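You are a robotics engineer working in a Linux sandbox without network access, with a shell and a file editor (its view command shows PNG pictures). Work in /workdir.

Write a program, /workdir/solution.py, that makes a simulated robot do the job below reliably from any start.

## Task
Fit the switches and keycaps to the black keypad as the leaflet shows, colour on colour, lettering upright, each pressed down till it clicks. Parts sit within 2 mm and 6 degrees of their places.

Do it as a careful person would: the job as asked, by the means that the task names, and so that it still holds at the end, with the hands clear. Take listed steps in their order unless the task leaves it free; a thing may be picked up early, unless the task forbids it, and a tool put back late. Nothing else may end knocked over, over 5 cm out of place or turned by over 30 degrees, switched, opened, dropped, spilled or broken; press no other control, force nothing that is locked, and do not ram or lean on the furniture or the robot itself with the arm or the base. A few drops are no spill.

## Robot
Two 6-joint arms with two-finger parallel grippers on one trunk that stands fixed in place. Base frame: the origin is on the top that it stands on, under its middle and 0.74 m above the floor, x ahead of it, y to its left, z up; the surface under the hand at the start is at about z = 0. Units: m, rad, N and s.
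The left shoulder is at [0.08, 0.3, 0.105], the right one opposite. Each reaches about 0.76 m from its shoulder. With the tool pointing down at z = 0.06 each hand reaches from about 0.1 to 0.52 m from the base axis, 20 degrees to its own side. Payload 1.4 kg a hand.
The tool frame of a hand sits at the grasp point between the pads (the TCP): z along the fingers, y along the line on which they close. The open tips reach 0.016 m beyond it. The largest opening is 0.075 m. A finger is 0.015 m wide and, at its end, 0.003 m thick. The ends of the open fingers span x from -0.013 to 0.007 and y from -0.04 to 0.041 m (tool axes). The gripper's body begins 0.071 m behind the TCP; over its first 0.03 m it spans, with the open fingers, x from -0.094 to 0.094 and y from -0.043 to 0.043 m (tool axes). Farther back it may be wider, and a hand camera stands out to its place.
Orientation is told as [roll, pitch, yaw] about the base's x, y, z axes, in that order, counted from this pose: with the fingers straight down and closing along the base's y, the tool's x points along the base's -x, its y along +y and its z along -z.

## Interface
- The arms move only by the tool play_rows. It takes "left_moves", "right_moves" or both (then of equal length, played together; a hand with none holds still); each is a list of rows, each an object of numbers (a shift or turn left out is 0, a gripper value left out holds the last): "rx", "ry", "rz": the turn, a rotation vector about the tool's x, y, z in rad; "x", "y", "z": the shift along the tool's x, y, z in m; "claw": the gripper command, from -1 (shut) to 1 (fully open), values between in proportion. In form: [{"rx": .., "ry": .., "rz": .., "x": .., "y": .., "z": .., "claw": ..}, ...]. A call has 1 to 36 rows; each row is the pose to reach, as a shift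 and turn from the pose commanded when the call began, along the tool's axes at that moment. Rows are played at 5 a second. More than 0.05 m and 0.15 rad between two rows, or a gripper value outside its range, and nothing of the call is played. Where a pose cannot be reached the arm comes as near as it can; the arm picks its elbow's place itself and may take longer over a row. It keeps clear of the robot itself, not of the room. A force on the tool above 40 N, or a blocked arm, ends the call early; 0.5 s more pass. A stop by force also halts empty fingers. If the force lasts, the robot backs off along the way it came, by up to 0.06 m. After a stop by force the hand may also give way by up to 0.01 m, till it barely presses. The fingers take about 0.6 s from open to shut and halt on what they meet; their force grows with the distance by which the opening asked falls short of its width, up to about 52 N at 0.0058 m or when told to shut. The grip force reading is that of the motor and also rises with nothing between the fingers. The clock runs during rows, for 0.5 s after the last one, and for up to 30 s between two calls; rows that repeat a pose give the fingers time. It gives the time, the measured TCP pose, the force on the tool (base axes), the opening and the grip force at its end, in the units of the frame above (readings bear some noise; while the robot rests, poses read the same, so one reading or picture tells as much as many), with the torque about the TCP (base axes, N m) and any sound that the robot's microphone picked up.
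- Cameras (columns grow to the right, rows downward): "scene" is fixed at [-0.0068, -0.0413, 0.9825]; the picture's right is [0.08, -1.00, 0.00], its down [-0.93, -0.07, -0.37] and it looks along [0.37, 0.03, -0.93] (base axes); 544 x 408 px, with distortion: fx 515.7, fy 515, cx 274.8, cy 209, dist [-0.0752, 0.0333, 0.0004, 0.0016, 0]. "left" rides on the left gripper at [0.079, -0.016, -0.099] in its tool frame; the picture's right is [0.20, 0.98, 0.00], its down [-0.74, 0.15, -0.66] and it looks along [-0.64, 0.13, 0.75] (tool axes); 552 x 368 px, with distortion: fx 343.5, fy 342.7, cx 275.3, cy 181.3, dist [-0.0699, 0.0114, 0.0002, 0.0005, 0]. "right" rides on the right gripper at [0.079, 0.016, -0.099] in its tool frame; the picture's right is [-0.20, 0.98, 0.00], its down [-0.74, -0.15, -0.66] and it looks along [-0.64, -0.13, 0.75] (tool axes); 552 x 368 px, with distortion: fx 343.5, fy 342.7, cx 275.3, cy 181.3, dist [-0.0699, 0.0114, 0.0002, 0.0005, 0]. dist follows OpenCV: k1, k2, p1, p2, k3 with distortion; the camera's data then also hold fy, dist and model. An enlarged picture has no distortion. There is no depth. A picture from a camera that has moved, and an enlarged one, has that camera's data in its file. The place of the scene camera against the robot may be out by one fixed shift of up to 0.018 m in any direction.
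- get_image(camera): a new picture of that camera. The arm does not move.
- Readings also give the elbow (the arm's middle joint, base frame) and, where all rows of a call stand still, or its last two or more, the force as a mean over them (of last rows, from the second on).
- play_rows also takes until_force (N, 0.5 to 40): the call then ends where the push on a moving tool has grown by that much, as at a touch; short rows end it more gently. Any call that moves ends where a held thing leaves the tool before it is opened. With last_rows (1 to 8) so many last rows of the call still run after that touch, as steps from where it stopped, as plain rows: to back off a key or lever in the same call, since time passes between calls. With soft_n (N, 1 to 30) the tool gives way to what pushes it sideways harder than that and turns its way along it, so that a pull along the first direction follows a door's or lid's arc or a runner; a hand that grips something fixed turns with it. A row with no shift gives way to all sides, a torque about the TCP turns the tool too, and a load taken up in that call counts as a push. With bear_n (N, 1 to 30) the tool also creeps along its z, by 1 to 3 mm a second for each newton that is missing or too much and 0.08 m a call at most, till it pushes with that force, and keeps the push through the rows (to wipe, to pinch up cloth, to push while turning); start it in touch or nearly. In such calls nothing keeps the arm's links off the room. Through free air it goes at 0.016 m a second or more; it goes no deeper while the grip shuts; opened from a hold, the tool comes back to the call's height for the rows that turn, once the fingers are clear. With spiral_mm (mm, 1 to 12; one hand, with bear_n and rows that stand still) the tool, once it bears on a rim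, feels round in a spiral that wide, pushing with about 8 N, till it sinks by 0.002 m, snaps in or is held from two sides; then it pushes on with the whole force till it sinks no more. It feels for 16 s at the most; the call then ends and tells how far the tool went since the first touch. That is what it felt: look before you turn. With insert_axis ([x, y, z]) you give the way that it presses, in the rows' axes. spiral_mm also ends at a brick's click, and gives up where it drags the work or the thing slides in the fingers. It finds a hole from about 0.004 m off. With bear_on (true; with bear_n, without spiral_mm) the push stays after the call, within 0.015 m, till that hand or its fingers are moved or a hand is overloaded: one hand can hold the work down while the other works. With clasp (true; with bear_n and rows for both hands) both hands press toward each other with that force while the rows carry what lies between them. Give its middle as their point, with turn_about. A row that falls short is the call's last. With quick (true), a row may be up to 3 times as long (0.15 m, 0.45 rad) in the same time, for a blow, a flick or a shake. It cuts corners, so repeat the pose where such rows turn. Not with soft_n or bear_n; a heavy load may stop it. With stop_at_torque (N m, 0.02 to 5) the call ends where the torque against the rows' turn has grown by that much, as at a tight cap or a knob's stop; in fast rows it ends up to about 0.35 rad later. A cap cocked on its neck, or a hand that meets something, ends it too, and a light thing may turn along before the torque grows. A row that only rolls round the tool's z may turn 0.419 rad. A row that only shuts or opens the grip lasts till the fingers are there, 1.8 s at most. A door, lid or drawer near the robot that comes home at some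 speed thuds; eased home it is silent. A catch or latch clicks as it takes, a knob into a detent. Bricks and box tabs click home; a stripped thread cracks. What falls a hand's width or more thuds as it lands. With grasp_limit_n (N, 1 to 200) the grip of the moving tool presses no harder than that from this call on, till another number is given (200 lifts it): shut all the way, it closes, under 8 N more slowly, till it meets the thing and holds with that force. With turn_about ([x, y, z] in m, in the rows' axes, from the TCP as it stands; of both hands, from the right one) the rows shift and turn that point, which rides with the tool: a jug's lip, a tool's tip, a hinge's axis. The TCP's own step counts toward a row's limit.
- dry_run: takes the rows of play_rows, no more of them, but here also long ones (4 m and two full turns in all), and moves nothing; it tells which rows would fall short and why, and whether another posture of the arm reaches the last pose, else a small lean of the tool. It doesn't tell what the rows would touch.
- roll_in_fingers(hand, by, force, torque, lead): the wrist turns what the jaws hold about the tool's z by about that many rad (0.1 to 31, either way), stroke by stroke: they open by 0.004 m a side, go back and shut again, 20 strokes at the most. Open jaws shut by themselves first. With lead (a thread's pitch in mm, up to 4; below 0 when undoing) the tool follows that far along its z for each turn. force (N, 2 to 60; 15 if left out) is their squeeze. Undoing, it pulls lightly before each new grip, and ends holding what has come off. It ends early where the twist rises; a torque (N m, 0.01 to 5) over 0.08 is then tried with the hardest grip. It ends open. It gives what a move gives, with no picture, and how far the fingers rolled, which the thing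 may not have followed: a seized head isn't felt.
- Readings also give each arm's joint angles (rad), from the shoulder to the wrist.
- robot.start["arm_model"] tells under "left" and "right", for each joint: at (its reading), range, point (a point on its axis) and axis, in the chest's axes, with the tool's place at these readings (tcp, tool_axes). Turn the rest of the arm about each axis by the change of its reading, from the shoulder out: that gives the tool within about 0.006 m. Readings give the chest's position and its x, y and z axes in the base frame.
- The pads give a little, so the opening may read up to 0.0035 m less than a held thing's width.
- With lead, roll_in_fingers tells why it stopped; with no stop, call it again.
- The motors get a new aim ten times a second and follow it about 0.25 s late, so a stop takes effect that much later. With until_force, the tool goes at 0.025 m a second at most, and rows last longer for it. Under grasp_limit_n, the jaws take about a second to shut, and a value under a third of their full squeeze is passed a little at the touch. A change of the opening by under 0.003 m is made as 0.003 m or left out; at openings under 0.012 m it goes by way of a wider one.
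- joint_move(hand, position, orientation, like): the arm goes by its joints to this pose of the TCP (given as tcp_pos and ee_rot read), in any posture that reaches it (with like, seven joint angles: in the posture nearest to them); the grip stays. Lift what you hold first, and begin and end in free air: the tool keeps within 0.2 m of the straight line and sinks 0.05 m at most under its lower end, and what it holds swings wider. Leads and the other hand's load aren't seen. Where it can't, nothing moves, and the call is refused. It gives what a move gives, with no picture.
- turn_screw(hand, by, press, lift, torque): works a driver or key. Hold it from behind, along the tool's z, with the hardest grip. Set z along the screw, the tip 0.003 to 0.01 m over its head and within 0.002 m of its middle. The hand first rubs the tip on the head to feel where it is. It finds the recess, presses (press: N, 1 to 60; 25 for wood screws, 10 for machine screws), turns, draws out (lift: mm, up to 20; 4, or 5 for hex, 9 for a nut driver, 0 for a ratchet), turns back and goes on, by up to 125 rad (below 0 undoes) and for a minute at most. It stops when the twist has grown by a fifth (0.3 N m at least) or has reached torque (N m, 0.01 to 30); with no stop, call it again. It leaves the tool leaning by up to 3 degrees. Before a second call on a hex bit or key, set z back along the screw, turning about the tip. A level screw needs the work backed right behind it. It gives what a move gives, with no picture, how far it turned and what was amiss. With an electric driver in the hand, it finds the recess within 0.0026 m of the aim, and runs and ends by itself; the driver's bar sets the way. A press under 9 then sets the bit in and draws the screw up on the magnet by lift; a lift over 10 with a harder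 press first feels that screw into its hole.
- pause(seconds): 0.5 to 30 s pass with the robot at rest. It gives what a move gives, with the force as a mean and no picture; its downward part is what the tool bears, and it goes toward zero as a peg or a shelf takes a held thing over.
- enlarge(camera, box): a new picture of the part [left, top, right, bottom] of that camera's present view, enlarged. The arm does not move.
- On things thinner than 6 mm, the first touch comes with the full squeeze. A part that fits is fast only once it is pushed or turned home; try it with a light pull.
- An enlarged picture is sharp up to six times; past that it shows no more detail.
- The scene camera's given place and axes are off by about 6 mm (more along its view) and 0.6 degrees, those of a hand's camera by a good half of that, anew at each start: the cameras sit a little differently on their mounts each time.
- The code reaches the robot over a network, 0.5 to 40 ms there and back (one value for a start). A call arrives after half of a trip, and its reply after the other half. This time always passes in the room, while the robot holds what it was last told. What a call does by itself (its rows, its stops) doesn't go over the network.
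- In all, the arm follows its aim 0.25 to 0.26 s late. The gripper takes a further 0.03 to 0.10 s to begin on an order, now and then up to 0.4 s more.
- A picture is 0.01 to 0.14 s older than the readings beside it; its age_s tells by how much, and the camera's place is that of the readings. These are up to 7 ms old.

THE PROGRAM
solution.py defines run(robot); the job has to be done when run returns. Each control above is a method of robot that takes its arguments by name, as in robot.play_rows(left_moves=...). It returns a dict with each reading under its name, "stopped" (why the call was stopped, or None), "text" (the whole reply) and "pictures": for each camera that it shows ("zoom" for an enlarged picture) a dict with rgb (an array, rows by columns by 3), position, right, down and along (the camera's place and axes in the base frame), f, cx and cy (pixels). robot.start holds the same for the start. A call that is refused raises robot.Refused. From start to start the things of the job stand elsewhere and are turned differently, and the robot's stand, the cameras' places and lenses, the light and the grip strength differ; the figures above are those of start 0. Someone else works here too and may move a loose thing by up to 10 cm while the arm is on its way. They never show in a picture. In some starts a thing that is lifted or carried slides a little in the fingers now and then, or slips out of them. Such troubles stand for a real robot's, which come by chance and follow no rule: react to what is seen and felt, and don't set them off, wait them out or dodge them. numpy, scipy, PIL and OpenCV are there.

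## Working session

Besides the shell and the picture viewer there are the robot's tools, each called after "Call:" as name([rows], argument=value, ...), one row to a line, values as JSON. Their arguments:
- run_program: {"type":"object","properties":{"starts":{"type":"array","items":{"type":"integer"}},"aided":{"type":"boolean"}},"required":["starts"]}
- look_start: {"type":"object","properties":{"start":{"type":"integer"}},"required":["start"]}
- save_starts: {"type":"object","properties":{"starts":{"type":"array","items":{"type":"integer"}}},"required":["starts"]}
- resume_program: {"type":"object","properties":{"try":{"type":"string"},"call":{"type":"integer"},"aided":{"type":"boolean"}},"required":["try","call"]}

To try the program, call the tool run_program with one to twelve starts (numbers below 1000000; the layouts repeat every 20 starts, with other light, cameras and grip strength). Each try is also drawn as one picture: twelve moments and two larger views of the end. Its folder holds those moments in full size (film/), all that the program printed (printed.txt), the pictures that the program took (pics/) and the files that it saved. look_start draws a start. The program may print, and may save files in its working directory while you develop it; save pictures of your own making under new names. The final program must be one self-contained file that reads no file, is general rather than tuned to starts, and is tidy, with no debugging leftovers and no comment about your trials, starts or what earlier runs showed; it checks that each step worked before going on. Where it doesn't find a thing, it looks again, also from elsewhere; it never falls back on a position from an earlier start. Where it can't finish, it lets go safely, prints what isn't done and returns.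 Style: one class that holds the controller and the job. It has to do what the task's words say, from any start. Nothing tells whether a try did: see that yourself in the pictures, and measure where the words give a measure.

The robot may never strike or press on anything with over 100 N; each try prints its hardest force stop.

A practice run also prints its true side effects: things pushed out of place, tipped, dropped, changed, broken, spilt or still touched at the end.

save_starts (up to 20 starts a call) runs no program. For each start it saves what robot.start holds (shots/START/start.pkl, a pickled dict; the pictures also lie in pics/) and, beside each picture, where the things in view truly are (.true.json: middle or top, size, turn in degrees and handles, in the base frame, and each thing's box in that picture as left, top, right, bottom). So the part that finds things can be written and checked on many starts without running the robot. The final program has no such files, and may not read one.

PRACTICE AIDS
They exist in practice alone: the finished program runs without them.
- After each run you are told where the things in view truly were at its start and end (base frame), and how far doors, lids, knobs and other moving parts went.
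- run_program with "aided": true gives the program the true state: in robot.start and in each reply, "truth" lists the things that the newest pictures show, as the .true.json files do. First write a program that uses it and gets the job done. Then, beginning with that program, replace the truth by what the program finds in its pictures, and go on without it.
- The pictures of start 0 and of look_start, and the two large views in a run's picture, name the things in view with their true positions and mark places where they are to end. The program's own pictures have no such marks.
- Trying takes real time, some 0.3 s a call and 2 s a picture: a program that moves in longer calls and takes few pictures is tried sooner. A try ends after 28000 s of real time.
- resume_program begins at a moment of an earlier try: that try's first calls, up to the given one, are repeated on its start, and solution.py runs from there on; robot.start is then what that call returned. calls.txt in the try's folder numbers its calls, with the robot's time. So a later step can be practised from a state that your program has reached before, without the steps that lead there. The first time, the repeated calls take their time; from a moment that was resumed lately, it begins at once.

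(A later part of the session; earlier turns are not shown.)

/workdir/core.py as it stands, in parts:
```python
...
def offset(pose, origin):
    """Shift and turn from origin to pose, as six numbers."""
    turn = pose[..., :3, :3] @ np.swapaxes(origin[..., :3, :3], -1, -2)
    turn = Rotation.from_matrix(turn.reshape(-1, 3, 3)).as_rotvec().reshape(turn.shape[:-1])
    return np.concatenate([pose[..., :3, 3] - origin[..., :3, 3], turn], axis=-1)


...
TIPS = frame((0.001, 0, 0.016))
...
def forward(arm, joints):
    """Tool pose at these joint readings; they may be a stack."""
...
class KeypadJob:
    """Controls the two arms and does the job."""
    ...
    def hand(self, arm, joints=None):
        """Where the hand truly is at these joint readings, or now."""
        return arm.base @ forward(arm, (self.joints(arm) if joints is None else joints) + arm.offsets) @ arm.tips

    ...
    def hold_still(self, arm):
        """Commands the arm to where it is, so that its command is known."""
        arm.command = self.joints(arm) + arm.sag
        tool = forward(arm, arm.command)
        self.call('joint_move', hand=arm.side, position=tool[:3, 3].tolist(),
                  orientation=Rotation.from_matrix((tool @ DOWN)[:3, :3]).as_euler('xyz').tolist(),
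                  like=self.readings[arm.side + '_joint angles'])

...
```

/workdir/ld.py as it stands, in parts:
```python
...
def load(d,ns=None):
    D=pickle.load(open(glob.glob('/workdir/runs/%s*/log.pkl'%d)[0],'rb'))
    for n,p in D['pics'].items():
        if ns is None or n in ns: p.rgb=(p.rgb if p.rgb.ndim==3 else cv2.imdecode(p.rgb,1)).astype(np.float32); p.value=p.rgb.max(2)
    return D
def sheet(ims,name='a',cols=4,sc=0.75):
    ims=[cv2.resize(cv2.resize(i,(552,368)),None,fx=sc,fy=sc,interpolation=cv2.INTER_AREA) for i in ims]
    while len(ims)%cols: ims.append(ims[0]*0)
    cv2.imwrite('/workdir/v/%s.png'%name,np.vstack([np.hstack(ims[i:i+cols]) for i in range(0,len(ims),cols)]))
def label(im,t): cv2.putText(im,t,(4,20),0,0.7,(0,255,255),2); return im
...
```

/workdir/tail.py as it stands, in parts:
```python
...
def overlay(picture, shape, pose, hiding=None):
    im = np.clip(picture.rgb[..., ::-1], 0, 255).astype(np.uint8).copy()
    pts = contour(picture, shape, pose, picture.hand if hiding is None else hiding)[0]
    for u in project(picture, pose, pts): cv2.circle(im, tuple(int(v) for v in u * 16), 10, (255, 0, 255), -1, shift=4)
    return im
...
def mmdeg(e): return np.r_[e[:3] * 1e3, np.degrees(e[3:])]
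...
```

```bash
cd /workdir && cut -c1-170 runs/026_start3/trace.txt | sed -n 1,60p; echo ....; cut -c1-170 runs/026_start3/trace.txt | sed -n 195,226p
```

```text
 146s #57  note yellow switch [292.7 169.1  31.3 104.1 -30.2] gap 0.0  score 0.62 TRUE [0.303, 0.167, 0.013] yaw -30.0 tilt 102
 152s #66  note yellow cap [366.5 -74.8   9.1   0.3  11.8] gap -2.6 F score 1.00 TRUE [0.363, -0.069, 0.012] yaw 12.0 tilt 0
 152s #67  note green cap [ 402.6  -97.4    9.1    0.3 -144.2] gap -2.9 F score 1.00 TRUE [0.399, -0.091, 0.012] yaw -144.0 tilt 0
 152s #68  note orange switch [310.  -19.3  17.1 102.5 -38. ] gap -1.0  score 0.69 TRUE [0.31, -0.017, 0.013] yaw -39.0 tilt 102
 169s #78  note red switch [ 353.7 -171.5   17.   102.2  -43.9] gap -2.4  score 0.61 TRUE [0.354, -0.167, 0.013] yaw -43.0 tilt 102
 174s #83  note red cap [ 385.5 -339.9    9.1    0.1   40. ] gap -1.9 F score 1.00 TRUE [0.385, -0.334, 0.012] yaw 41.0 tilt 0
 174s #84  note green switch [ 392.9 -238.2   17.   102.2 -152.9] gap -1.3  score 0.71 TRUE [0.39, -0.235, 0.013] yaw -152.0 tilt 102
 174s #85  note blue switch [ 296.9 -249.6   17.   101.9   91.5] gap -0.7  score 0.69 TRUE [0.297, -0.243, 0.013] yaw 92.0 tilt 102
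 174s #86  note blue cap [ 416.  -296.3    9.1    0.1  -67.6] gap -2.4 F score 1.00 TRUE [0.414, -0.29, 0.012] yaw -67.0 tilt 0
 174s #87  note orange cap [ 422.6 -365.6    9.1    0.2  -11.1] gap -2.0 F score 1.00 TRUE [0.422, -0.359, 0.012] yaw -11.0 tilt 0
 190s #98  choose_grip right at [ 0.3  0.  -1.9] lean -75 side 0.0 hand tilt -27 yaw -44
 199s #101 note red switch [ 351.2 -172.7   17.   102.5  -44.4] gap -0.1  score 0.94 TRUE [0.354, -0.167, 0.013] yaw -43.0 tilt 102
 199s #101 choose_grip right at [ 0.3  0.  -1.9] lean -75 side 0.0 hand tilt -28 yaw -45
 216s #106 align 4 tries, left [ 0.3  0.6  0.   0.2 -0.1  0.1]
 221s #109 measure_held at [ 2.5  1.4 -2.5] lean -75 side 0.3 open 14.6 score 0.81 fits 2 TRUE [0.352, -0.167, 0.034] yaw -43.0 tilt 102
 228s #111 measure_held at [ 2.5  1.4 -2.5] lean -75 side 0.0 open 14.6 score 0.73 fits 2 TRUE [0.256, 0.0, 0.042] yaw 151.0 tilt 30
 232s #112 align 0 tries, left [-0.  -1.  -0.3 -0.2 -0.  -0.2]
 241s #117 note red switch [256.8  -1.5  16.9  30.4 -29.4] gap -0.8  score 0.74 TRUE [0.257, 0.002, 0.016] yaw 151.0 tilt 30
 241s #117 choose_grip right at [ 0.  -0.   2.3] lean 0 side -0.0 hand tilt 30 yaw 151
 254s #121 note red switch [257.4  -3.8  16.9  30.7 -28.4] gap -0.4  score 0.76 TRUE [0.257, 0.002, 0.016] yaw 151.0 tilt 30
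 254s #121 choose_grip right at [0.  0.  2.3] lean 0 side 0.0 hand tilt 31 yaw 150
 258s #122 align 0 tries, left [-0.2 -0.1  0.8 -0.1  0.2 -0.1]
trouble: the fingers did not close on it
 266s #127 choose_grip right at [0.  0.  2.3] lean 0 side 0.0 hand tilt 31 yaw 150
 270s #130 note red switch [239.    4.9  17.  101.6 156.4] gap -1.2  score 0.74 TRUE [0.237, 0.01, 0.013] yaw -22.0 tilt 102
 270s #130 choose_grip right at [ 0.3  0.  -1.9] lean -75 side 0.0 hand tilt -27 yaw 156
 276s #133 note red switch [240.9   4.9  17.  102.1 157. ] gap 0.3  score 0.90 TRUE [0.237, 0.01, 0.013] yaw -22.0 tilt 102
 276s #133 choose_grip right at [ 0.3  0.  -1.9] lean -75 side -0.0 hand tilt -27 yaw 157
 290s #137 align 3 tries, left [ 0.4 -0.1  0.8  0.3  0.  -0. ]
 294s #140 measure_held at [ 0.6  1.4 -2.8] lean -76 side 0.2 open 14.6 score 0.88 fits 2 TRUE [0.235, 0.007, 0.037] yaw -28.0 tilt 102
 307s #143 measure_held at [ 0.6  1.4 -2.7] lean -76 side 0.2 open 14.6 score 0.78 fits 2 TRUE [0.257, -0.001, 0.04] yaw -29.0 tilt 30
 317s #146 align 2 tries, left [-0.5 -1.4 -0.4 -0.3  0.1 -0. ]
 326s #151 note red switch [256.5  -1.9  16.9  30.5 -30. ] gap -0.6  score 0.67 TRUE [0.257, 0.001, 0.016] yaw -29.0 tilt 30
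 326s #151 choose_grip right at [0.  0.  2.3] lean 0 side 0.0 hand tilt 30 yaw 150
 340s #155 note red switch [257.3  -3.6  16.9  30.6 -29.1] gap -0.7  score 0.77 TRUE [0.257, 0.001, 0.016] yaw -29.0 tilt 30
 340s #155 choose_grip right at [-0.  -0.   2.3] lean 0 side -0.0 hand tilt 31 yaw 150
 344s #156 align 0 tries, left [ 0.4 -0.3 -0.5 -0.1  0.3  0. ]
trouble: the fingers did not close on it
 352s #161 choose_grip right at [-0.  -0.   2.3] lean 0 side -0.0 hand tilt 31 yaw 150
 356s #164 note red switch [252.2  -3.7  16.9  30.6 -32.2] gap -0.2  score 0.77 TRUE [0.252, 0.001, 0.016] yaw -32.0 tilt 30
 356s #164 choose_grip right at [0.  0.  2.3] lean 0 side 0.0 hand tilt 31 yaw 147
 360s #165 align 0 tries, left [-0.4 -0.5 -0.7  0.   0.3 -0.1]
 364s #168 measure_held at [ 1.2  1.8 -0. ] lean -11 side -5.2 open 12.6 score 0.72 fits 2 TRUE [0.25, -0.004, 0.042] yaw -31.0 tilt 20
 376s #171 measure_held at [1.  1.7 0.2] lean -11 side -4.3 open 12.6 score 0.62 fits 18 TRUE [0.254, -0.002, 0.039] yaw -179.0 tilt 30
 381s #172 align 0 tries, left [ 1.4  0.4  0.5  0.3 -0.3 -0.1]
 390s #177 note red switch [ 255.5   -4.7   16.9   30.5 -179.3] gap -1.0  score 0.77 TRUE [0.253, -0.003, 0.016] yaw -178.0 tilt 30
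 390s #177 choose_grip right at [-0.  -0.   2.3] lean 0 side -0.0 hand tilt 30 yaw 1
 395s #180 note red switch [ 257.1   -6.6   16.9   30.4 -179. ] gap 0.0  score 0.79 TRUE [0.253, -0.003, 0.016] yaw -178.0 tilt 30
 395s #180 choose_grip right at [0.  0.  2.3] lean -0 side 0.0 hand tilt 30 yaw 1
 402s #182 align 1 tries, left [ 0.  -0.8  0.3 -0.1  0.5 -0.1]
 407s #185 measure_held at [0.1 1.2 1.3] lean -3 side 3.1 open 12.2 score 0.70 fits 2 TRUE [0.252, -0.002, 0.042] yaw -178.0 tilt 28
 414s #187 measure_held at [-0.1  1.1  1.6] lean -2 side 3.2 open 12.2 score 0.67 fits 2 TRUE [0.292, -0.079, 0.053] yaw -89.0 tilt 1
 414s #188 measure_keypad [ 0.3  0.5 -0.1 -0.1 -0.  -0.2] score 0.98
 417s #190 measure_held at [-0.   1.1  1.5] lean -2 side 3.4 open 12.2 score 0.72 fits 2 TRUE [0.296, -0.078, 0.038] yaw -89.0 tilt 0
 417s #191 measure_keypad [-0.8  0.9  0.  -0.   0.1 -0.1] score 0.99
 424s #193 align 2 tries, left [-0.3  0.1  0.3 -0.3  0.4  0.5]
 424s #194 measure_held at [-0.1  1.1  1.6] lean -2 side 3.2 open 12.2 score 0.72 fits 2 TRUE [0.294, -0.077, 0.038] yaw -90.0 tilt 1
 424s #195 measure_keypad [-0.1  0.5  0.  -0.1  0.1 -0.1] score 0.99
 432s #197 align 2 tries, left [-0.3  0.5  0.6  0.   0.4  0.1]
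 432s #198 measure_held at [-0.   1.1  1.5] lean -2 side 3.2 open 12.2 score 0.71 fits 2 TRUE [0.295, -0.078, 0.037] yaw -90.0 tilt 1
....
  #427 play_rows None ['heard: snap']
   push [-0.3 -0.2 -1.3 -1.   1.1  0.1] [2.0, 0.1, 17.4] open 12.2
 933s #431 note green switch [ 296.6 -123.5   28.3    0.3  -91.1] gap 0.0  score 0.75 TRUE [0.295, -0.118, 0.029] yaw -90.0 tilt 0
 933s #432 measure_keypad [ 0.8 -0.2 -0.9  0.3  0.1 -0.2] score 0.94
 933s #432 check_seat green switch seated True clicked True height -0.26
 933s #432 choose_grip right at [0.3 0.  2.1] lean -80 side 0.0 hand tilt -22 yaw 91
 938s #435 note blue switch [ 295.5 -250.9   17.   102.4   91.4] gap -0.4  score 0.97 TRUE [0.297, -0.243, 0.013] yaw 92.0 tilt 102
 938s #435 choose_grip right at [0.3 0.  2.1] lean -80 side 0.0 hand tilt -22 yaw 91
 949s #438 align 2 tries, left [-0.8 -0.4 -0.5 -0.2  0.2  0.1]
 953s #441 measure_held at [1.8 1.2 2. ] lean -81 side 0.5 open 14.6 score 0.84 fits 2 TRUE [0.294, -0.245, 0.036] yaw 100.0 tilt 102
 958s #443 measure_held at [1.8 1.2 2. ] lean -81 side 0.4 open 14.6 score 0.89 fits 2 TRUE [0.244, -0.227, 0.037] yaw 125.0 tilt 101
 961s #444 align 0 tries, left [ 0.1 -0.1  0.5  0.1 -0.1 -0.1]
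 970s #449 note blue switch [ 243.  -235.2   17.1  102.4  119.9] gap -0.6  score 0.90 TRUE [0.243, -0.229, 0.013] yaw 120.0 tilt 102
 970s #449 choose_grip right at [ 0.3  0.  -1.9] lean -75 side 0.0 hand tilt -27 yaw 120
 974s #452 note blue switch [ 243.  -236.6   17.1  102.4  119.7] gap -0.1  score 0.96 TRUE [0.243, -0.229, 0.013] yaw 120.0 tilt 102
 974s #452 choose_grip right at [ 0.3 -0.  -1.9] lean -75 side 0.0 hand tilt -27 yaw 120
 981s #454 align 1 tries, left [-0.6  0.9 -0.3 -0.1  0.2 -0. ]
 986s #457 measure_held at [-0.3  1.7 -2.8] lean -76 side -8.0 open 14.6 score 0.87 fits 2 TRUE [0.24, -0.229, 0.039] yaw 109.0 tilt 103
 989s #459 measure_held at [-0.3  1.7 -2.8] lean -76 side -7.8 open 14.6 score 0.82 fits 2 TRUE [0.243, -0.227, 0.037] yaw 121.0 tilt 101
 992s #460 align 0 tries, left [ 0.6  0.8  0.2  0.  -0.1  0.3]
1001s #465 note blue switch [ 242.9 -234.2   17.1  102.4  120.6] gap -0.7  score 0.92 TRUE [0.243, -0.228, 0.013] yaw 121.0 tilt 102
1001s #465 choose_grip right at [ 0.3  0.  -1.9] lean -75 side -0.0 hand tilt -27 yaw 121
1006s #468 note blue switch [ 244.2 -235.2   17.1  102.6  120.6] gap 0.4  score 0.96 TRUE [0.243, -0.228, 0.013] yaw 121.0 tilt 102
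1006s #468 choose_grip right at [ 0.3  0.  -1.9] lean -75 side -0.0 hand tilt -28 yaw 121
1009s #469 align 0 tries, left [ 0.8 -0.1  0.8  0.1 -0.3  0.1]
1014s #472 measure_held at [ 0.3  1.4 -3.7] lean -75 side -0.1 open 14.6 score 0.88 fits 2 TRUE [0.242, -0.229, 0.039] yaw 124.0 tilt 102
1020s #475 measure_held at [ 0.4  1.4 -3.8] lean -75 side -0.1 open 14.6 score 0.82 fits 2 TRUE [0.227, -0.25, 0.043] yaw 169.0 tilt 88
trouble: row 1 steps farther than a row can; nothing moved
trouble: row 1 steps farther than a row can; nothing moved
trouble: row 1 steps farther than a row can; nothing moved
trouble: row 1 steps farther than a row can; nothing moved
trouble: row 1 steps farther than a row can; nothing moved
```

```bash
cd /workdir && cat > e13.py <<'E'
exec(open('ld.py').read())
ims=[]
for s in (3,1,4,5,6,8,10,11):
    D=load('026_start%d'%s,range(0,20))
    fs=[f for f in D['fits'] if len(f[1])==6 and f[0]<20]
    for f in fs:
        p=D['pics'][f[0]]
        print(s,f[0],p.side,'%.2f'%f[5].score,mmdeg(offset(inv(f[2])@f[5].pose,np.eye(4))))
        if s in (3,1): ims.append(label(overlay(p,f[1],f[5].pose,[]),'%d %s %.2f'%(s,p.side,f[5].score)))
    for a in D['state']['arms']: print('   ',a.side,'tips',mmdeg(offset(inv(TIPS) @ a.tips, np.eye(4))),'off',np.degrees(a.offsets))
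sheet(ims,cols=2,sc=1.4)
E
python3 e13.py
```

```text
3 5 right 0.43 [ 1.47 -1.26 -2.84  0.04  0.04 -0.09]
3 7 right 0.49 [ 2.31 -0.77 -4.3   0.03  0.05 -0.07]
3 9 right 0.47 [ 2.39 -0.72 -4.45  0.03  0.04 -0.07]
3 13 left 0.97 [-1.47  1.55 -3.69 -0.06  0.07 -0.09]
    right tips [-1.85 -1.93  1.3  -0.06  0.09  0.22] off [-0.18  0.87 -0.48  0.52  1.92  1.38]
    left tips [-0.65  0.31 -2.09  0.1   0.03 -0.14] off [ 0.88  0.77 -0.87 -0.84  0.65  1.84]
1 5 right 1.00 [-7.35 -5.29  4.17  0.11  0.06  0.01]
1 9 left 1.00 [ 2.25 -2.79 -1.9  -0.03  0.08  0.02]
    right tips [ 0.09 -1.01 -0.97 -0.04 -0.03 -0.04] off [-0.41  0.91  0.27 -2.29 -0.43 -1.81]
    left tips [ 0.27  0.61 -1.17 -0.06  0.05 -0.03] off [ 0.21  0.88 -0.17 -2.83 -0.52 -0.23]
4 5 right 0.99 [ 0.12  1.27 -4.45  0.22 -0.08 -0.09]
4 9 left 0.98 [ 2.37 -2.47  0.54 -0.19 -0.03 -0.04]
    right tips [ 0.04  0.66 -1.89 -0.25  0.2  -0.06] off [-2.11  0.52  0.26  0.78 -0.67 -0.19]
    left tips [ 0.81 -1.07 -3.43  0.11  0.04 -0.13] off [ 1.12  1.81 -1.08 -3.08 -0.7   4.83]
5 5 right 0.94 [-0.79 -3.12 -3.55  0.03 -0.03  0.03]
5 9 left 0.99 [ 2.44  1.27 -5.81 -0.03  0.05 -0.01]
    right tips [-0.1  -0.95 -1.54 -0.04  0.12 -0.08] off [-0.33  0.4  -0.11  0.22  1.62 -2.44]
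    left tips [ 0.33  0.16 -1.87 -0.    0.04  0.03] off [ 1.3   1.09 -0.36 -2.83  0.29 -0.59]
6 5 right 0.97 [-1.04  0.14 -2.29 -0.04 -0.01  0.09]
6 9 left 0.98 [-5.16 -2.5   3.22  0.09 -0.11 -0.03]
    right tips [-0.57  1.44 -2.48  0.03  0.05 -0.12] off [ 0.09  0.97 -0.45  1.68 -1.   -0.28]
    left tips [ 0.6  -0.35 -2.47  0.08  0.18 -0.01] off [-0.58  0.15  0.82  1.89  0.18  0.55]
8 5 right 0.95 [-1.73 -1.85  0.44  0.14 -0.08  0.02]
8 9 left 0.99 [-6.52 -1.9   3.87 -0.15 -0.05  0.08]
    right tips [-0.58 -0.18 -2.29 -0.06  0.05 -0.11] off [ 1.54  0.77  0.48 -3.48 -0.24 -2.03]
    left tips [ 1.    0.16 -1.98  0.   -0.1  -0.11] off [-1.61  0.23 -0.24  1.77  0.09  1.52]
10 5 right 0.87 [ 5.04 -5.98 -4.51  0.32 -0.15  0.02]
10 9 left 1.00 [ 2.52 -1.91 -6.54  0.27  0.01 -0.07]
    right tips [-0.19 -0.24 -1.99 -0.23  0.09  0.14] off [-0.69  0.03 -0.06  4.11  0.08  1.98]
    left tips [ 1.6   0.96 -0.69 -0.31 -0.08  0.04] off [ 0.6   1.19 -1.73  2.34 -1.61 -1.61]
11 5 right 0.98 [ 0.54 -1.84  0.88 -0.28 -0.    0.03]
11 9 left 0.98 [ 2.77 -0.77  0.11 -0.1  -0.09  0.02]
    right tips [-0.92 -0.3  -1.82  0.06 -0.12  0.1 ] off [ 0.18  1.09 -0.14  0.95 -0.29  1.19]
    left tips [ 1.26  0.17 -2.14 -0.13 -0.04 -0.05] off [-0.39  1.02  0.25  1.19  0.33  0.48]
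```

View /workdir/v/a.png

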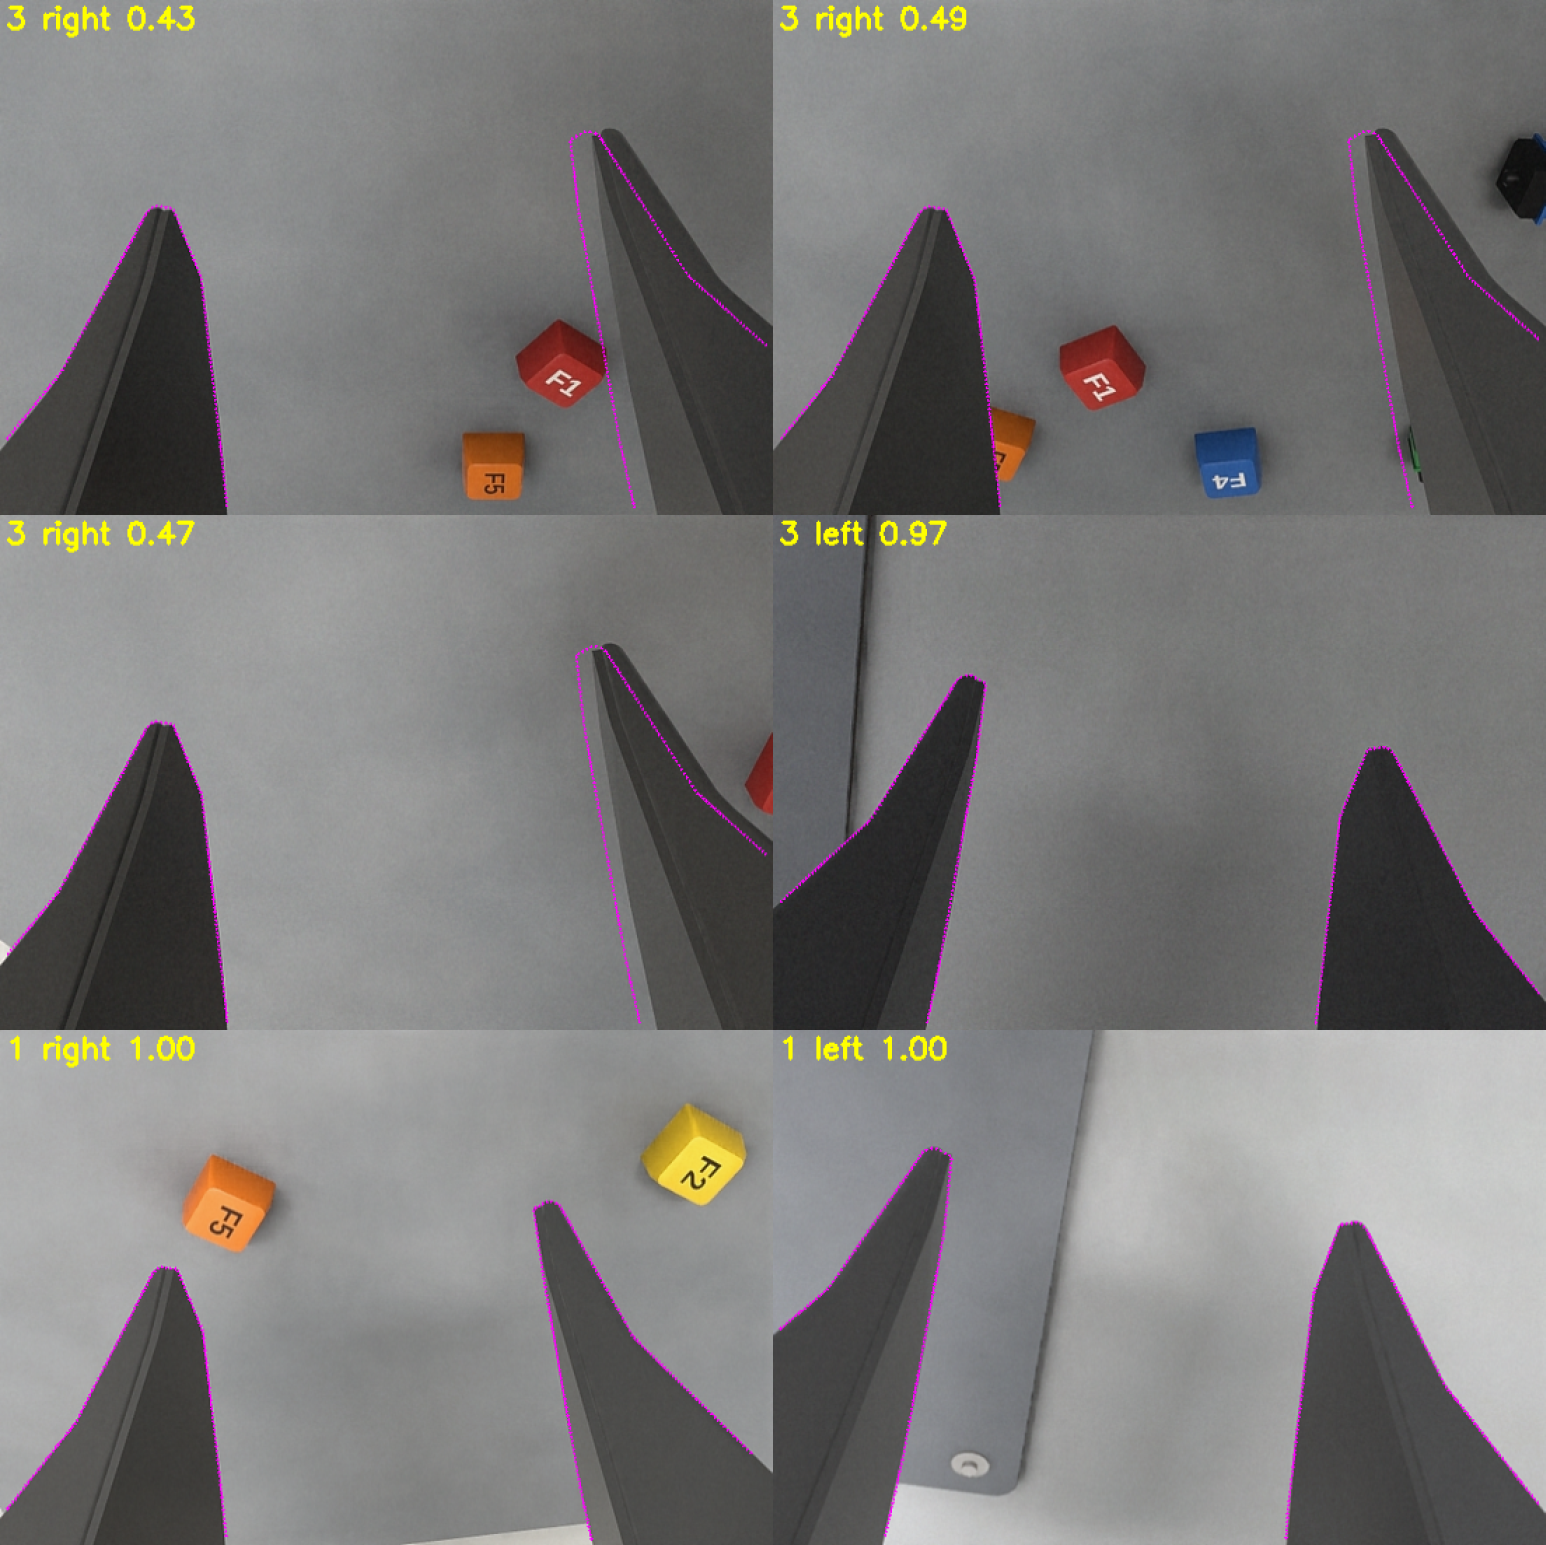

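```bash
cd /workdir && cut -c1-150 runs/026_start4/trace.txt | sed -n 272,291p; echo ...; cut -c1-150 runs/026_start4/trace.txt | sed -n 326,350p; echo; cut -c1-150 runs/026_start5/trace.txt | sed -n 222,262p
```

```text
1096s #516 measure_held at [-1.2  0.3  1.6] lean 5 side -4.4 open 17.6 score 0.79 fits 18 TRUE [0.294, -0.166, 0.048] yaw -90.0 tilt 1
1096s #517 measure_keypad [ 0.1  0.5  0.1 -0.2  0.1  0.1] score 0.99
1102s #518 align 1 tries, left [ 0.2 -0.2  0.6  0.4 -0.1  0.3]
1102s #519 measure_held at [-1.2  0.3  1.6] lean 5 side -4.3 open 17.6 score 0.81 fits 2 TRUE [0.294, -0.166, 0.048] yaw -90.0 tilt 1
1102s #520 measure_keypad [ 0.1  0.4  0.1 -0.2  0.2  0.2] score 0.99
1109s #522 align 2 tries, left [-0.1  0.1 -0.3  0.3  0.3  0. ]
1109s #523 measure_held at [-1.2  0.2  1.6] lean 5 side -4.3 open 17.6 score 0.80 fits 2 TRUE [0.294, -0.166, 0.049] yaw -90.0 tilt 1
1109s #524 measure_keypad [ 0.2  0.3  0.1 -0.2  0.1  0.1] score 0.99
1113s #525 align 1 tries, left [-0.   0.   0.1  0.3  0.   0.4]
1113s #526 measure_held at [-1.2  0.2  1.6] lean 5 side -4.2 open 17.6 score 0.80 fits 2 TRUE [0.295, -0.167, 0.049] yaw -90.0 tilt 1
1113s #527 measure_keypad [ 0.2  0.9  0.4 -0.3  0.1  0.2] score 0.99
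1113s #527 line_up calls 22
   push [-1.4 -0.6  2.7 -0.4  1.4  0.1] [-2.3, -0.3, 5.3] open 17.6
   push [-1.1 -2.3  1.9 -0.7  1.6 -0.2] [-1.4, -0.4, 9.5] open 17.6
   push [-1.5 -2.1  1.3 -0.8  1.6  0. ] [0.1, -1.4, 14.4] open 17.6
   push [-1.9 -2.1  0.9 -0.9  1.6  0.1] [0.1, -1.2, 19.8] open 17.6
1126s #536 measure_keypad [-0.4  0.5 -0.6 -0.3  0.1  0.2] score 0.90
1126s #536 check_seat green cap seated False clicked False height inf
1135s #540 note green cap [ 316.  -179.8   18.2   99.5   -2.9] gap -3.4  score 0.66 TRUE [0.286, -0.168, 0.037] yaw -88.0 tilt 57
trouble: no grip on it leads to its socket
...
1242s #608 measure_held at [-0.4 -0.1  4.9] lean 2 side 0.5 open 17.2 score 0.91 fits 2 TRUE [0.298, -0.187, 0.05] yaw -90.0 tilt 1
1242s #609 measure_keypad [ 0.2  0.7  0.3  0.1 -0.   0.1] score 0.94
1250s #611 align 2 tries, left [ 0.7  1.3  1.9  0.2 -0.9 -0.2]
1250s #612 measure_held at [-0.4 -0.   4.9] lean 2 side 0.3 open 17.2 score 0.85 fits 2 TRUE [0.296, -0.187, 0.048] yaw -89.0 tilt 1
1250s #613 measure_keypad [ 0.2  0.   0.3  0.  -0.  -0.1] score 0.95
1250s #613 line_up calls 9
   push [-2.  -2.1  1.1 -1.1  1.5  0. ] [-1.0, -1.7, 2.8] open 17.2
   push [-2.1 -1.9  0.4 -1.   1.6 -0.1] [0.2, -0.3, 8.5] open 17.2
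   push [-2.1 -2.2 -0.1 -0.9  1.7 -0.2] [-0.4, 0.3, 13.6] open 17.2
   push [-2.2 -1.7 -0.6 -0.9  1.7 -0.2] [-0.5, -1.1, 18.6] open 17.2
1263s #621 note blue cap [ 293.9 -197.8   36.1    0.6  -90.8] gap 0.0 F score 0.95 TRUE [0.295, -0.188, 0.04] yaw -89.0 tilt 0
1263s #622 measure_keypad [-0.3 -0.1 -0.4 -0.   0.1 -0. ] score 0.86
1263s #622 check_seat blue cap seated False clicked False height 1.31
1267s #625 note blue cap [ 294.4 -197.4   36.4    0.5  -90.6] gap 0.0 F score 0.99 TRUE [0.295, -0.188, 0.04] yaw -89.0 tilt 0
1267s #626 measure_keypad [ 0.1  0.3 -0.1  0.1 -0.1  0.1] score 0.85
1267s #626 check_seat blue cap seated False clicked False height 1.34
1279s #630 align 2 tries, left [-0.3  0.7 -0.5 -0.2  0.2 -0.3]
   push [-1.1 -0.   2.3 -0.5  0.8 -0.1] [-1.1, -1.1, 2.9] open 0.0
  #632 play_rows None ['heard: snap']
   push [-0.9 -0.7  0.8 -0.6  1.1 -0.2] [-1.0, 1.2, 8.9] open 0.0
1288s #635 note blue cap [ 294.3 -197.1   34.7    0.4  -90.8] gap 0.0 F score 0.98 TRUE [0.295, -0.188, 0.039] yaw -89.0 tilt 0
1288s #636 measure_keypad [ 0.   0.5 -0.6  0.2 -0.   0.1] score 0.84
1288s #636 check_seat blue cap seated True clicked True height 0.27
1288s #636 push_home True
1288s #636 choose_grip right at [0. 0. 4.] lean 0 side 0.0 hand tilt -0 yaw -92

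 885s #422 align 2 tries, left [ 0.4  0.6  0.6 -0.4 -0.1  0.4]
 885s #423 measure_held at [-0.2 -0.6  0.9] lean -0 side 8.8 open 17.8 score 0.86 fits 2 TRUE [0.344, -0.079, 0.05] yaw -91.0 tilt 2
 885s #424 measure_keypad [-0.7 -0.8  0.3 -0.3 -0.  -0.2] score 0.98
 892s #426 align 2 tries, left [-0.4  0.9  0.7 -0.4  0.2  0.3]
 892s #427 measure_held at [-0.2 -0.6  1. ] lean -0 side 8.8 open 17.8 score 0.85 fits 2 TRUE [0.345, -0.079, 0.05] yaw -90.0 tilt 2
 892s #428 measure_keypad [-1.4 -1.5  0.2 -0.3  0.1 -0.3] score 0.96
 892s #428 line_up calls 29
   push [-1.7 -0.6  3.1 -0.8  1.   0.2] [-1.2, -1.1, 1.6] open 17.8
   push [ 0.2 -1.4  1.1 -0.9  0.9 -0.1] [-0.1, -0.8, 8.2] open 17.5
   push [ 0.6 -0.9  0.2 -0.8  0.9 -0.1] [-0.5, -1.0, 13.0] open 17.5
   push [ 1.4 -0.8 -0.8 -0.7  0.8 -0.1] [-0.1, 0.2, 16.8] open 17.5
 906s #437 measure_keypad [-2.2  0.5 -0.4 -0.3  0.   0.1] score 0.97
 906s #437 check_seat red cap seated False clicked False height inf
trouble: it was not found
trouble: it was not found
trouble: it was not found
trouble: it was not found
trouble: it was not found
1261s #611 choose_grip right at [ 0. -0.  4.] lean 0 side -0.0 hand tilt -0 yaw 105
1274s #615 note yellow cap [ 442.1 -316.8    6.9    0.5  -74.6] gap -0.0 F score 0.98 TRUE [0.443, -0.306, 0.012] yaw -73.0 tilt 0
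1274s #615 choose_grip right at [ 0. -0.  4.] lean -0 side -0.0 hand tilt -0 yaw 105
1278s #616 align 0 tries, left [-0.6  0.4 -0.5 -0.2  0.   0.1]
1282s #619 measure_held at [-1.8  0.1  4.1] lean -1 side -1.0 open 17.1 score 0.94 fits 2 TRUE [0.442, -0.307, 0.033] yaw -74.0 tilt 2
1287s #621 measure_held at [-1.9  0.1  6.8] lean -2 side -0.5 open 17.1 score 0.86 fits 2 TRUE [0.343, -0.098, 0.058] yaw -90.0 tilt 0
1287s #622 measure_keypad [ 0.2 -0.3 -0.8 -0.  -0.3  0.1] score 1.00
1289s #624 measure_held at [-1.9  0.1  6.7] lean -1 side -0.5 open 17.1 score 0.87 fits 2 TRUE [0.344, -0.101, 0.048] yaw -90.0 tilt 1
1289s #625 measure_keypad [-0.6  0.7 -0.4 -0.1 -0.2 -0. ] score 0.99
1292s #627 measure_held at [-1.9  0.1  6.8] lean -1 side -0.5 open 17.1 score 0.87 fits 2 TRUE [0.344, -0.099, 0.05] yaw -90.0 tilt 1
1292s #628 measure_keypad [-0.2  0.4 -0.6  0.  -0.2  0.1] score 1.00
1299s #630 align 2 tries, left [-0.7  0.6 -0.4 -0.1  0.1  0.4]
1299s #631 measure_held at [-1.9  0.   6.8] lean -1 side -0.5 open 17.1 score 0.83 fits 2 TRUE [0.345, -0.098, 0.05] yaw -90.0 tilt 1
1299s #632 measure_keypad [ 0.3 -0.9 -0.3 -0.  -0.1 -0.1] score 0.99
1299s #632 line_up calls 12
   push [-0.3 -2.2  5.6 -1.4  0.7 -0. ] [-1.0, -2.0, 2.3] open 17.1
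   push [-0.  -5.   2.1 -1.8  1.2 -0.3] [-0.4, 0.0, 9.4] open 17.1
   push [-0.3 -4.8  0.5 -1.8  1.3 -0.3] [0.7, -0.2, 13.1] open 17.1
   push [-2.  -4.8 -1.8 -1.9  1.5 -0.2] [1.4, -1.6, 16.5] open 17.1
1313s #640 note yellow cap [ 345.2 -109.5   35.3   18.1  -88.6] gap 0.0 F score 0.96 TRUE [0.344, -0.105, 0.041] yaw -89.0 tilt 18
1313s #641 measure_keypad [-0.7  1.5 -0.8 -0.  -0.3  0.1] score 0.99
1313s #641 check_seat yellow cap seated False clicked False height inf
1317s #644 note yellow cap [ 346.4 -111.9   36.3   18.2  -89.1] gap 0.0 F score 0.95 TRUE [0.344, -0.105, 0.041] yaw -89.0 tilt 18
```

```bash
cd /workdir && cat > e13.py <<'E'
exec(open('ld.py').read())
ims=[]
D=load('026_start4',range(526,545))
for n,p in D['pics'].items():
    if 526<=n<545: ims.append(label(p.rgb[...,::-1].clip(0,255).astype(np.uint8).copy(),str(n)))
D=load('026_start5',range(427,460))
for n,p in D['pics'].items():
    if 427<=n<446: ims.append(label(p.rgb[...,::-1].clip(0,255).astype(np.uint8).copy(),str(n)))
sheet(ims[:12],cols=3,sc=1)
E
python3 e13.py
```

```text
(no output)
```

View /workdir/v/a.png

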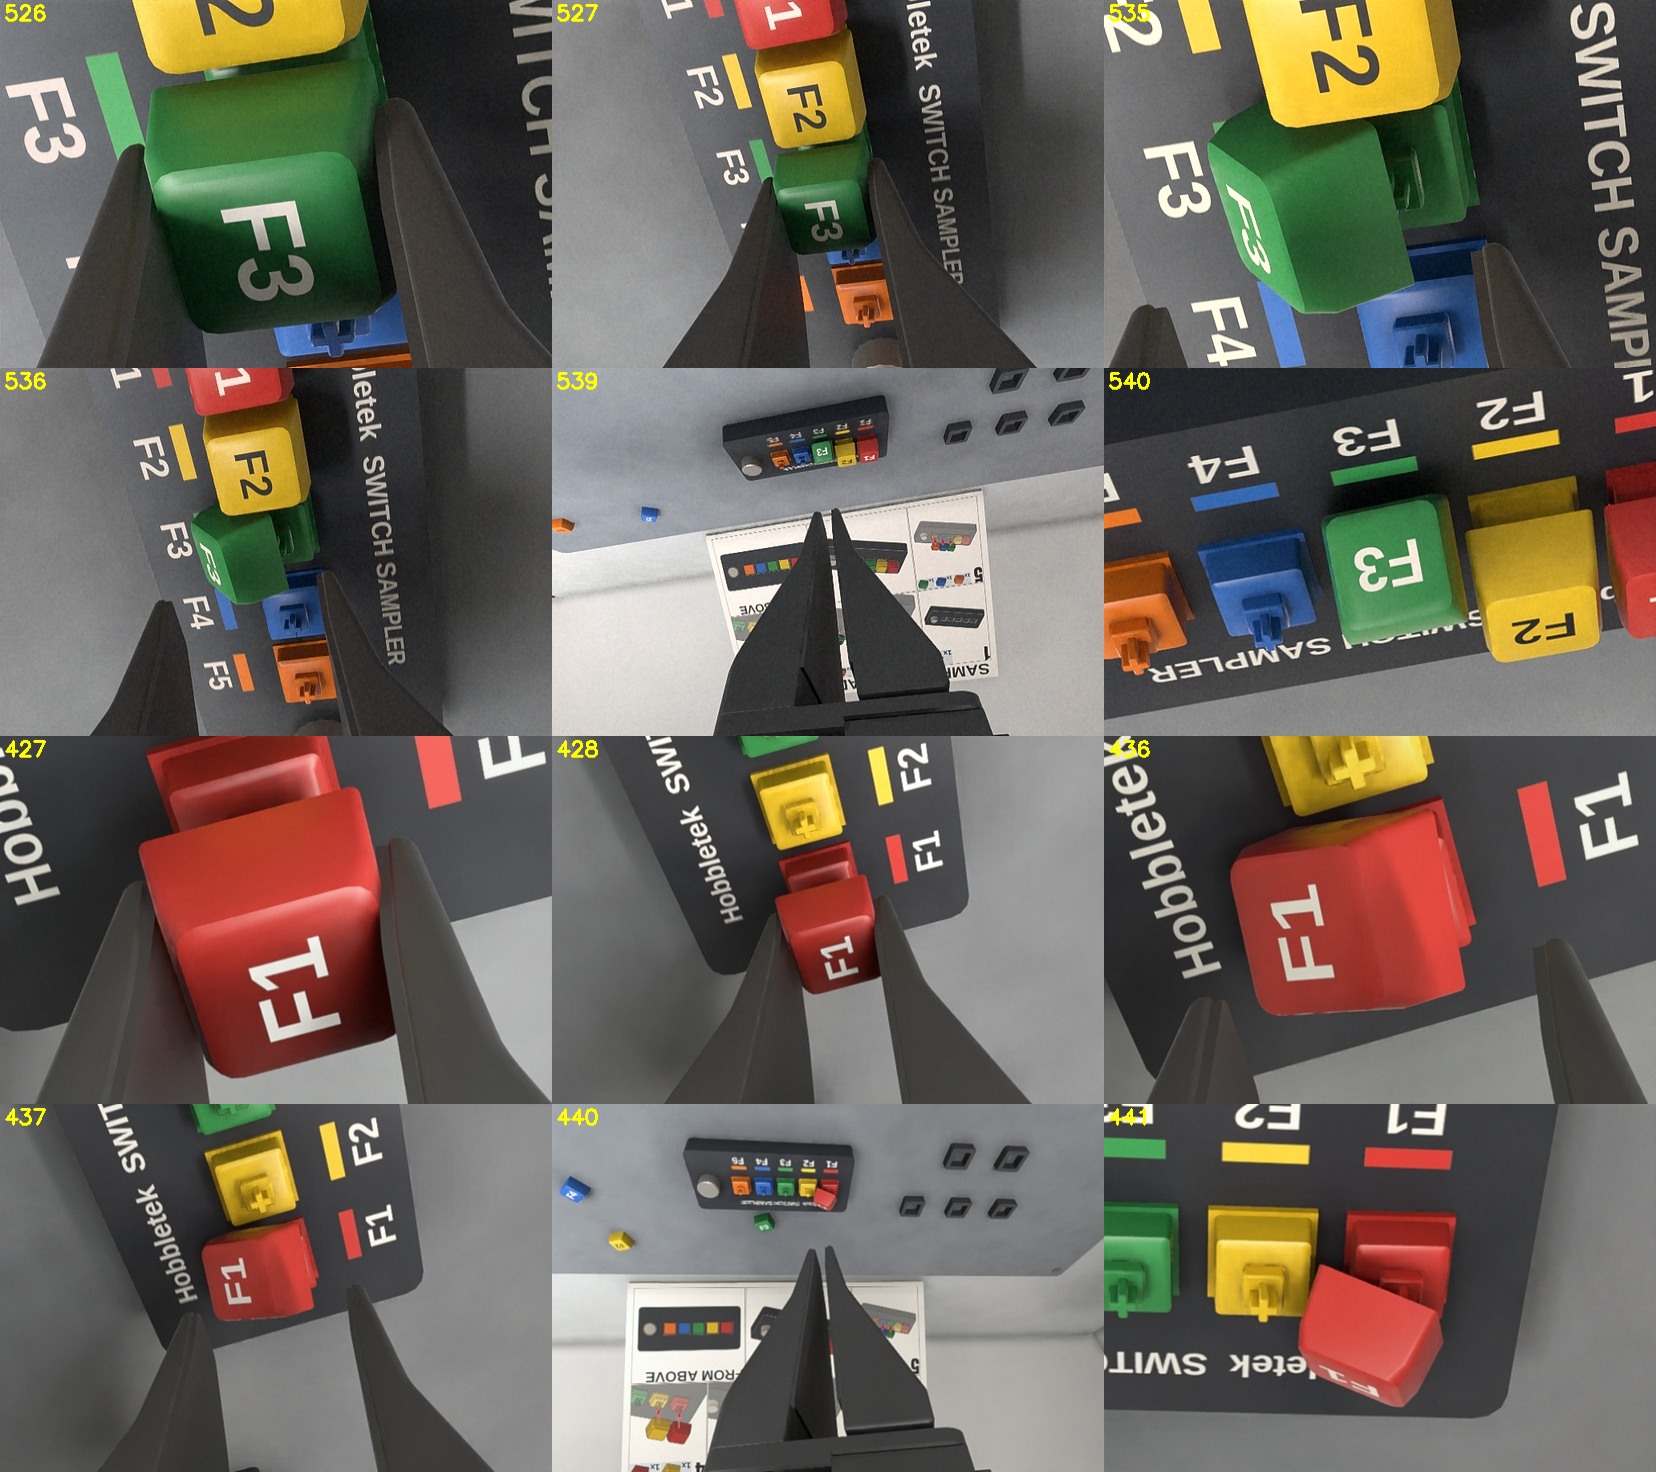

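```bash
cd /workdir && cat > e14.py <<'E'
def run(robot):
    job = KeypadJob(robot); arm = job.arms[0]
    job.hold_still(arm)
    def dry(path):
        rows = offset(inv(forward(arm, arm.command)) @ forward(arm, path), np.eye(4))
        moves = [dict(zip(('x', 'y', 'z', 'rx', 'ry', 'rz'), row)) for row in rows.tolist()]
        t=time.time(); r = robot.dry_run(**{arm.side + '_moves': moves}); print('%.2f'%(time.time()-t), {k:v for k,v in r.items() if k!='pictures'})
    for q in ([1.0,0.21,2.16,1.21,1.95,-0.58], [1.1,-0.12,2.4,1.04,1.97,-1.0], [0.83,-0.53,2.6,0.83,2.3,1.24]):
        q=np.array(q); print(q, job.hand(arm,q)[:3,3])
        dry(np.linspace(arm.command,q,13)[1:])
        dry(q[None])
E
cat core.py tail.py e14.py > solution.py
```

```text
(no output)
```

Call:
run_program(starts=[3])

```text
start 3: the program ran to its end; ended at 1 s after 7 calls; force stops 0; side effects: none; picture: runs/027_start3/film.png
truly, at the start (base frame, m): red key switch middle [0.354, -0.167, 0.013], turned -43.0 degrees; red keycap middle [0.385, -0.334, 0.012], turned 41.0 degrees; yellow key switch middle [0.303, 0.167, 0.013], turned -30.0 degrees; yellow keycap middle [0.363, -0.069, 0.012], turned 12.0 degrees; green key switch middle [0.39, -0.235, 0.013], turned -152.0 degrees; green keycap middle [0.399, -0.091, 0.012], turned -144.0 degrees; blue key switch middle [0.297, -0.243, 0.013], turned 92.0 degrees; blue keycap middle [0.414, -0.29, 0.012], turned -67.0 degrees; orange key switch middle [0.31, -0.017, 0.013], turned -39.0 degrees; orange keycap middle [0.422, -0.359, 0.012], turned -11.0 degrees; keypad case middle [0.295, -0.13, 0.022], turned -90.0 degrees; grey job board middle [0.305, -0.13, 0.008], turned -90.0 degrees; keypad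 leaflet middle [0.58, -0.13, 0.133], turned -90.0 degrees
truly, at the end (base frame, m): red key switch middle [0.354, -0.167, 0.013], turned -43.0 degrees; red keycap middle [0.385, -0.334, 0.012], turned 41.0 degrees; yellow key switch middle [0.303, 0.167, 0.013], turned -30.0 degrees; yellow keycap middle [0.363, -0.069, 0.012], turned 12.0 degrees; green key switch middle [0.39, -0.235, 0.013], turned -152.0 degrees; green keycap middle [0.399, -0.091, 0.012], turned -144.0 degrees; blue key switch middle [0.297, -0.243, 0.013], turned 92.0 degrees; blue keycap middle [0.414, -0.29, 0.012], turned -67.0 degrees; orange key switch middle [0.31, -0.017, 0.013], turned -39.0 degrees; orange keycap middle [0.422, -0.359, 0.012], turned -11.0 degrees; keypad case middle [0.295, -0.13, 0.022], turned -90.0 degrees; grey job board middle [0.305, -0.13, 0.008], turned -90.0 degrees; keypad leaflet middle [0.58, -0.13, 0.133], turned -90.0 degrees
[ 1.    0.21  2.16  1.21  1.95 -0.58] [ 0.22 -0.22  0.03]
0.07 {'stopped': None, 'text': 'every row is in reach', 'every row is in reach': ''}
0.07 {'stopped': None, 'text': 'every row is in reach', 'every row is in reach': ''}
[ 1.1  -0.12  2.4   1.04  1.97 -1.  ] [ 0.22 -0.22  0.03]
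0.08 {'stopped': None, 'text': 'every row is in reach', 'every row is in reach': ''}
0.09 {'stopped': None, 'text': 'every row is in reach', 'every row is in reach': ''}
[ 0.83 -0.53  2.6   0.83  2.3   1.24] [ 0.24 -0.23  0.03]
0.08 {'stopped': None, 'text': 'every row is in reach', 'every row is in reach': ''}
0.07 {'stopped': None, 'text': 'every row is in reach', 'every row is in reach': ''}
```

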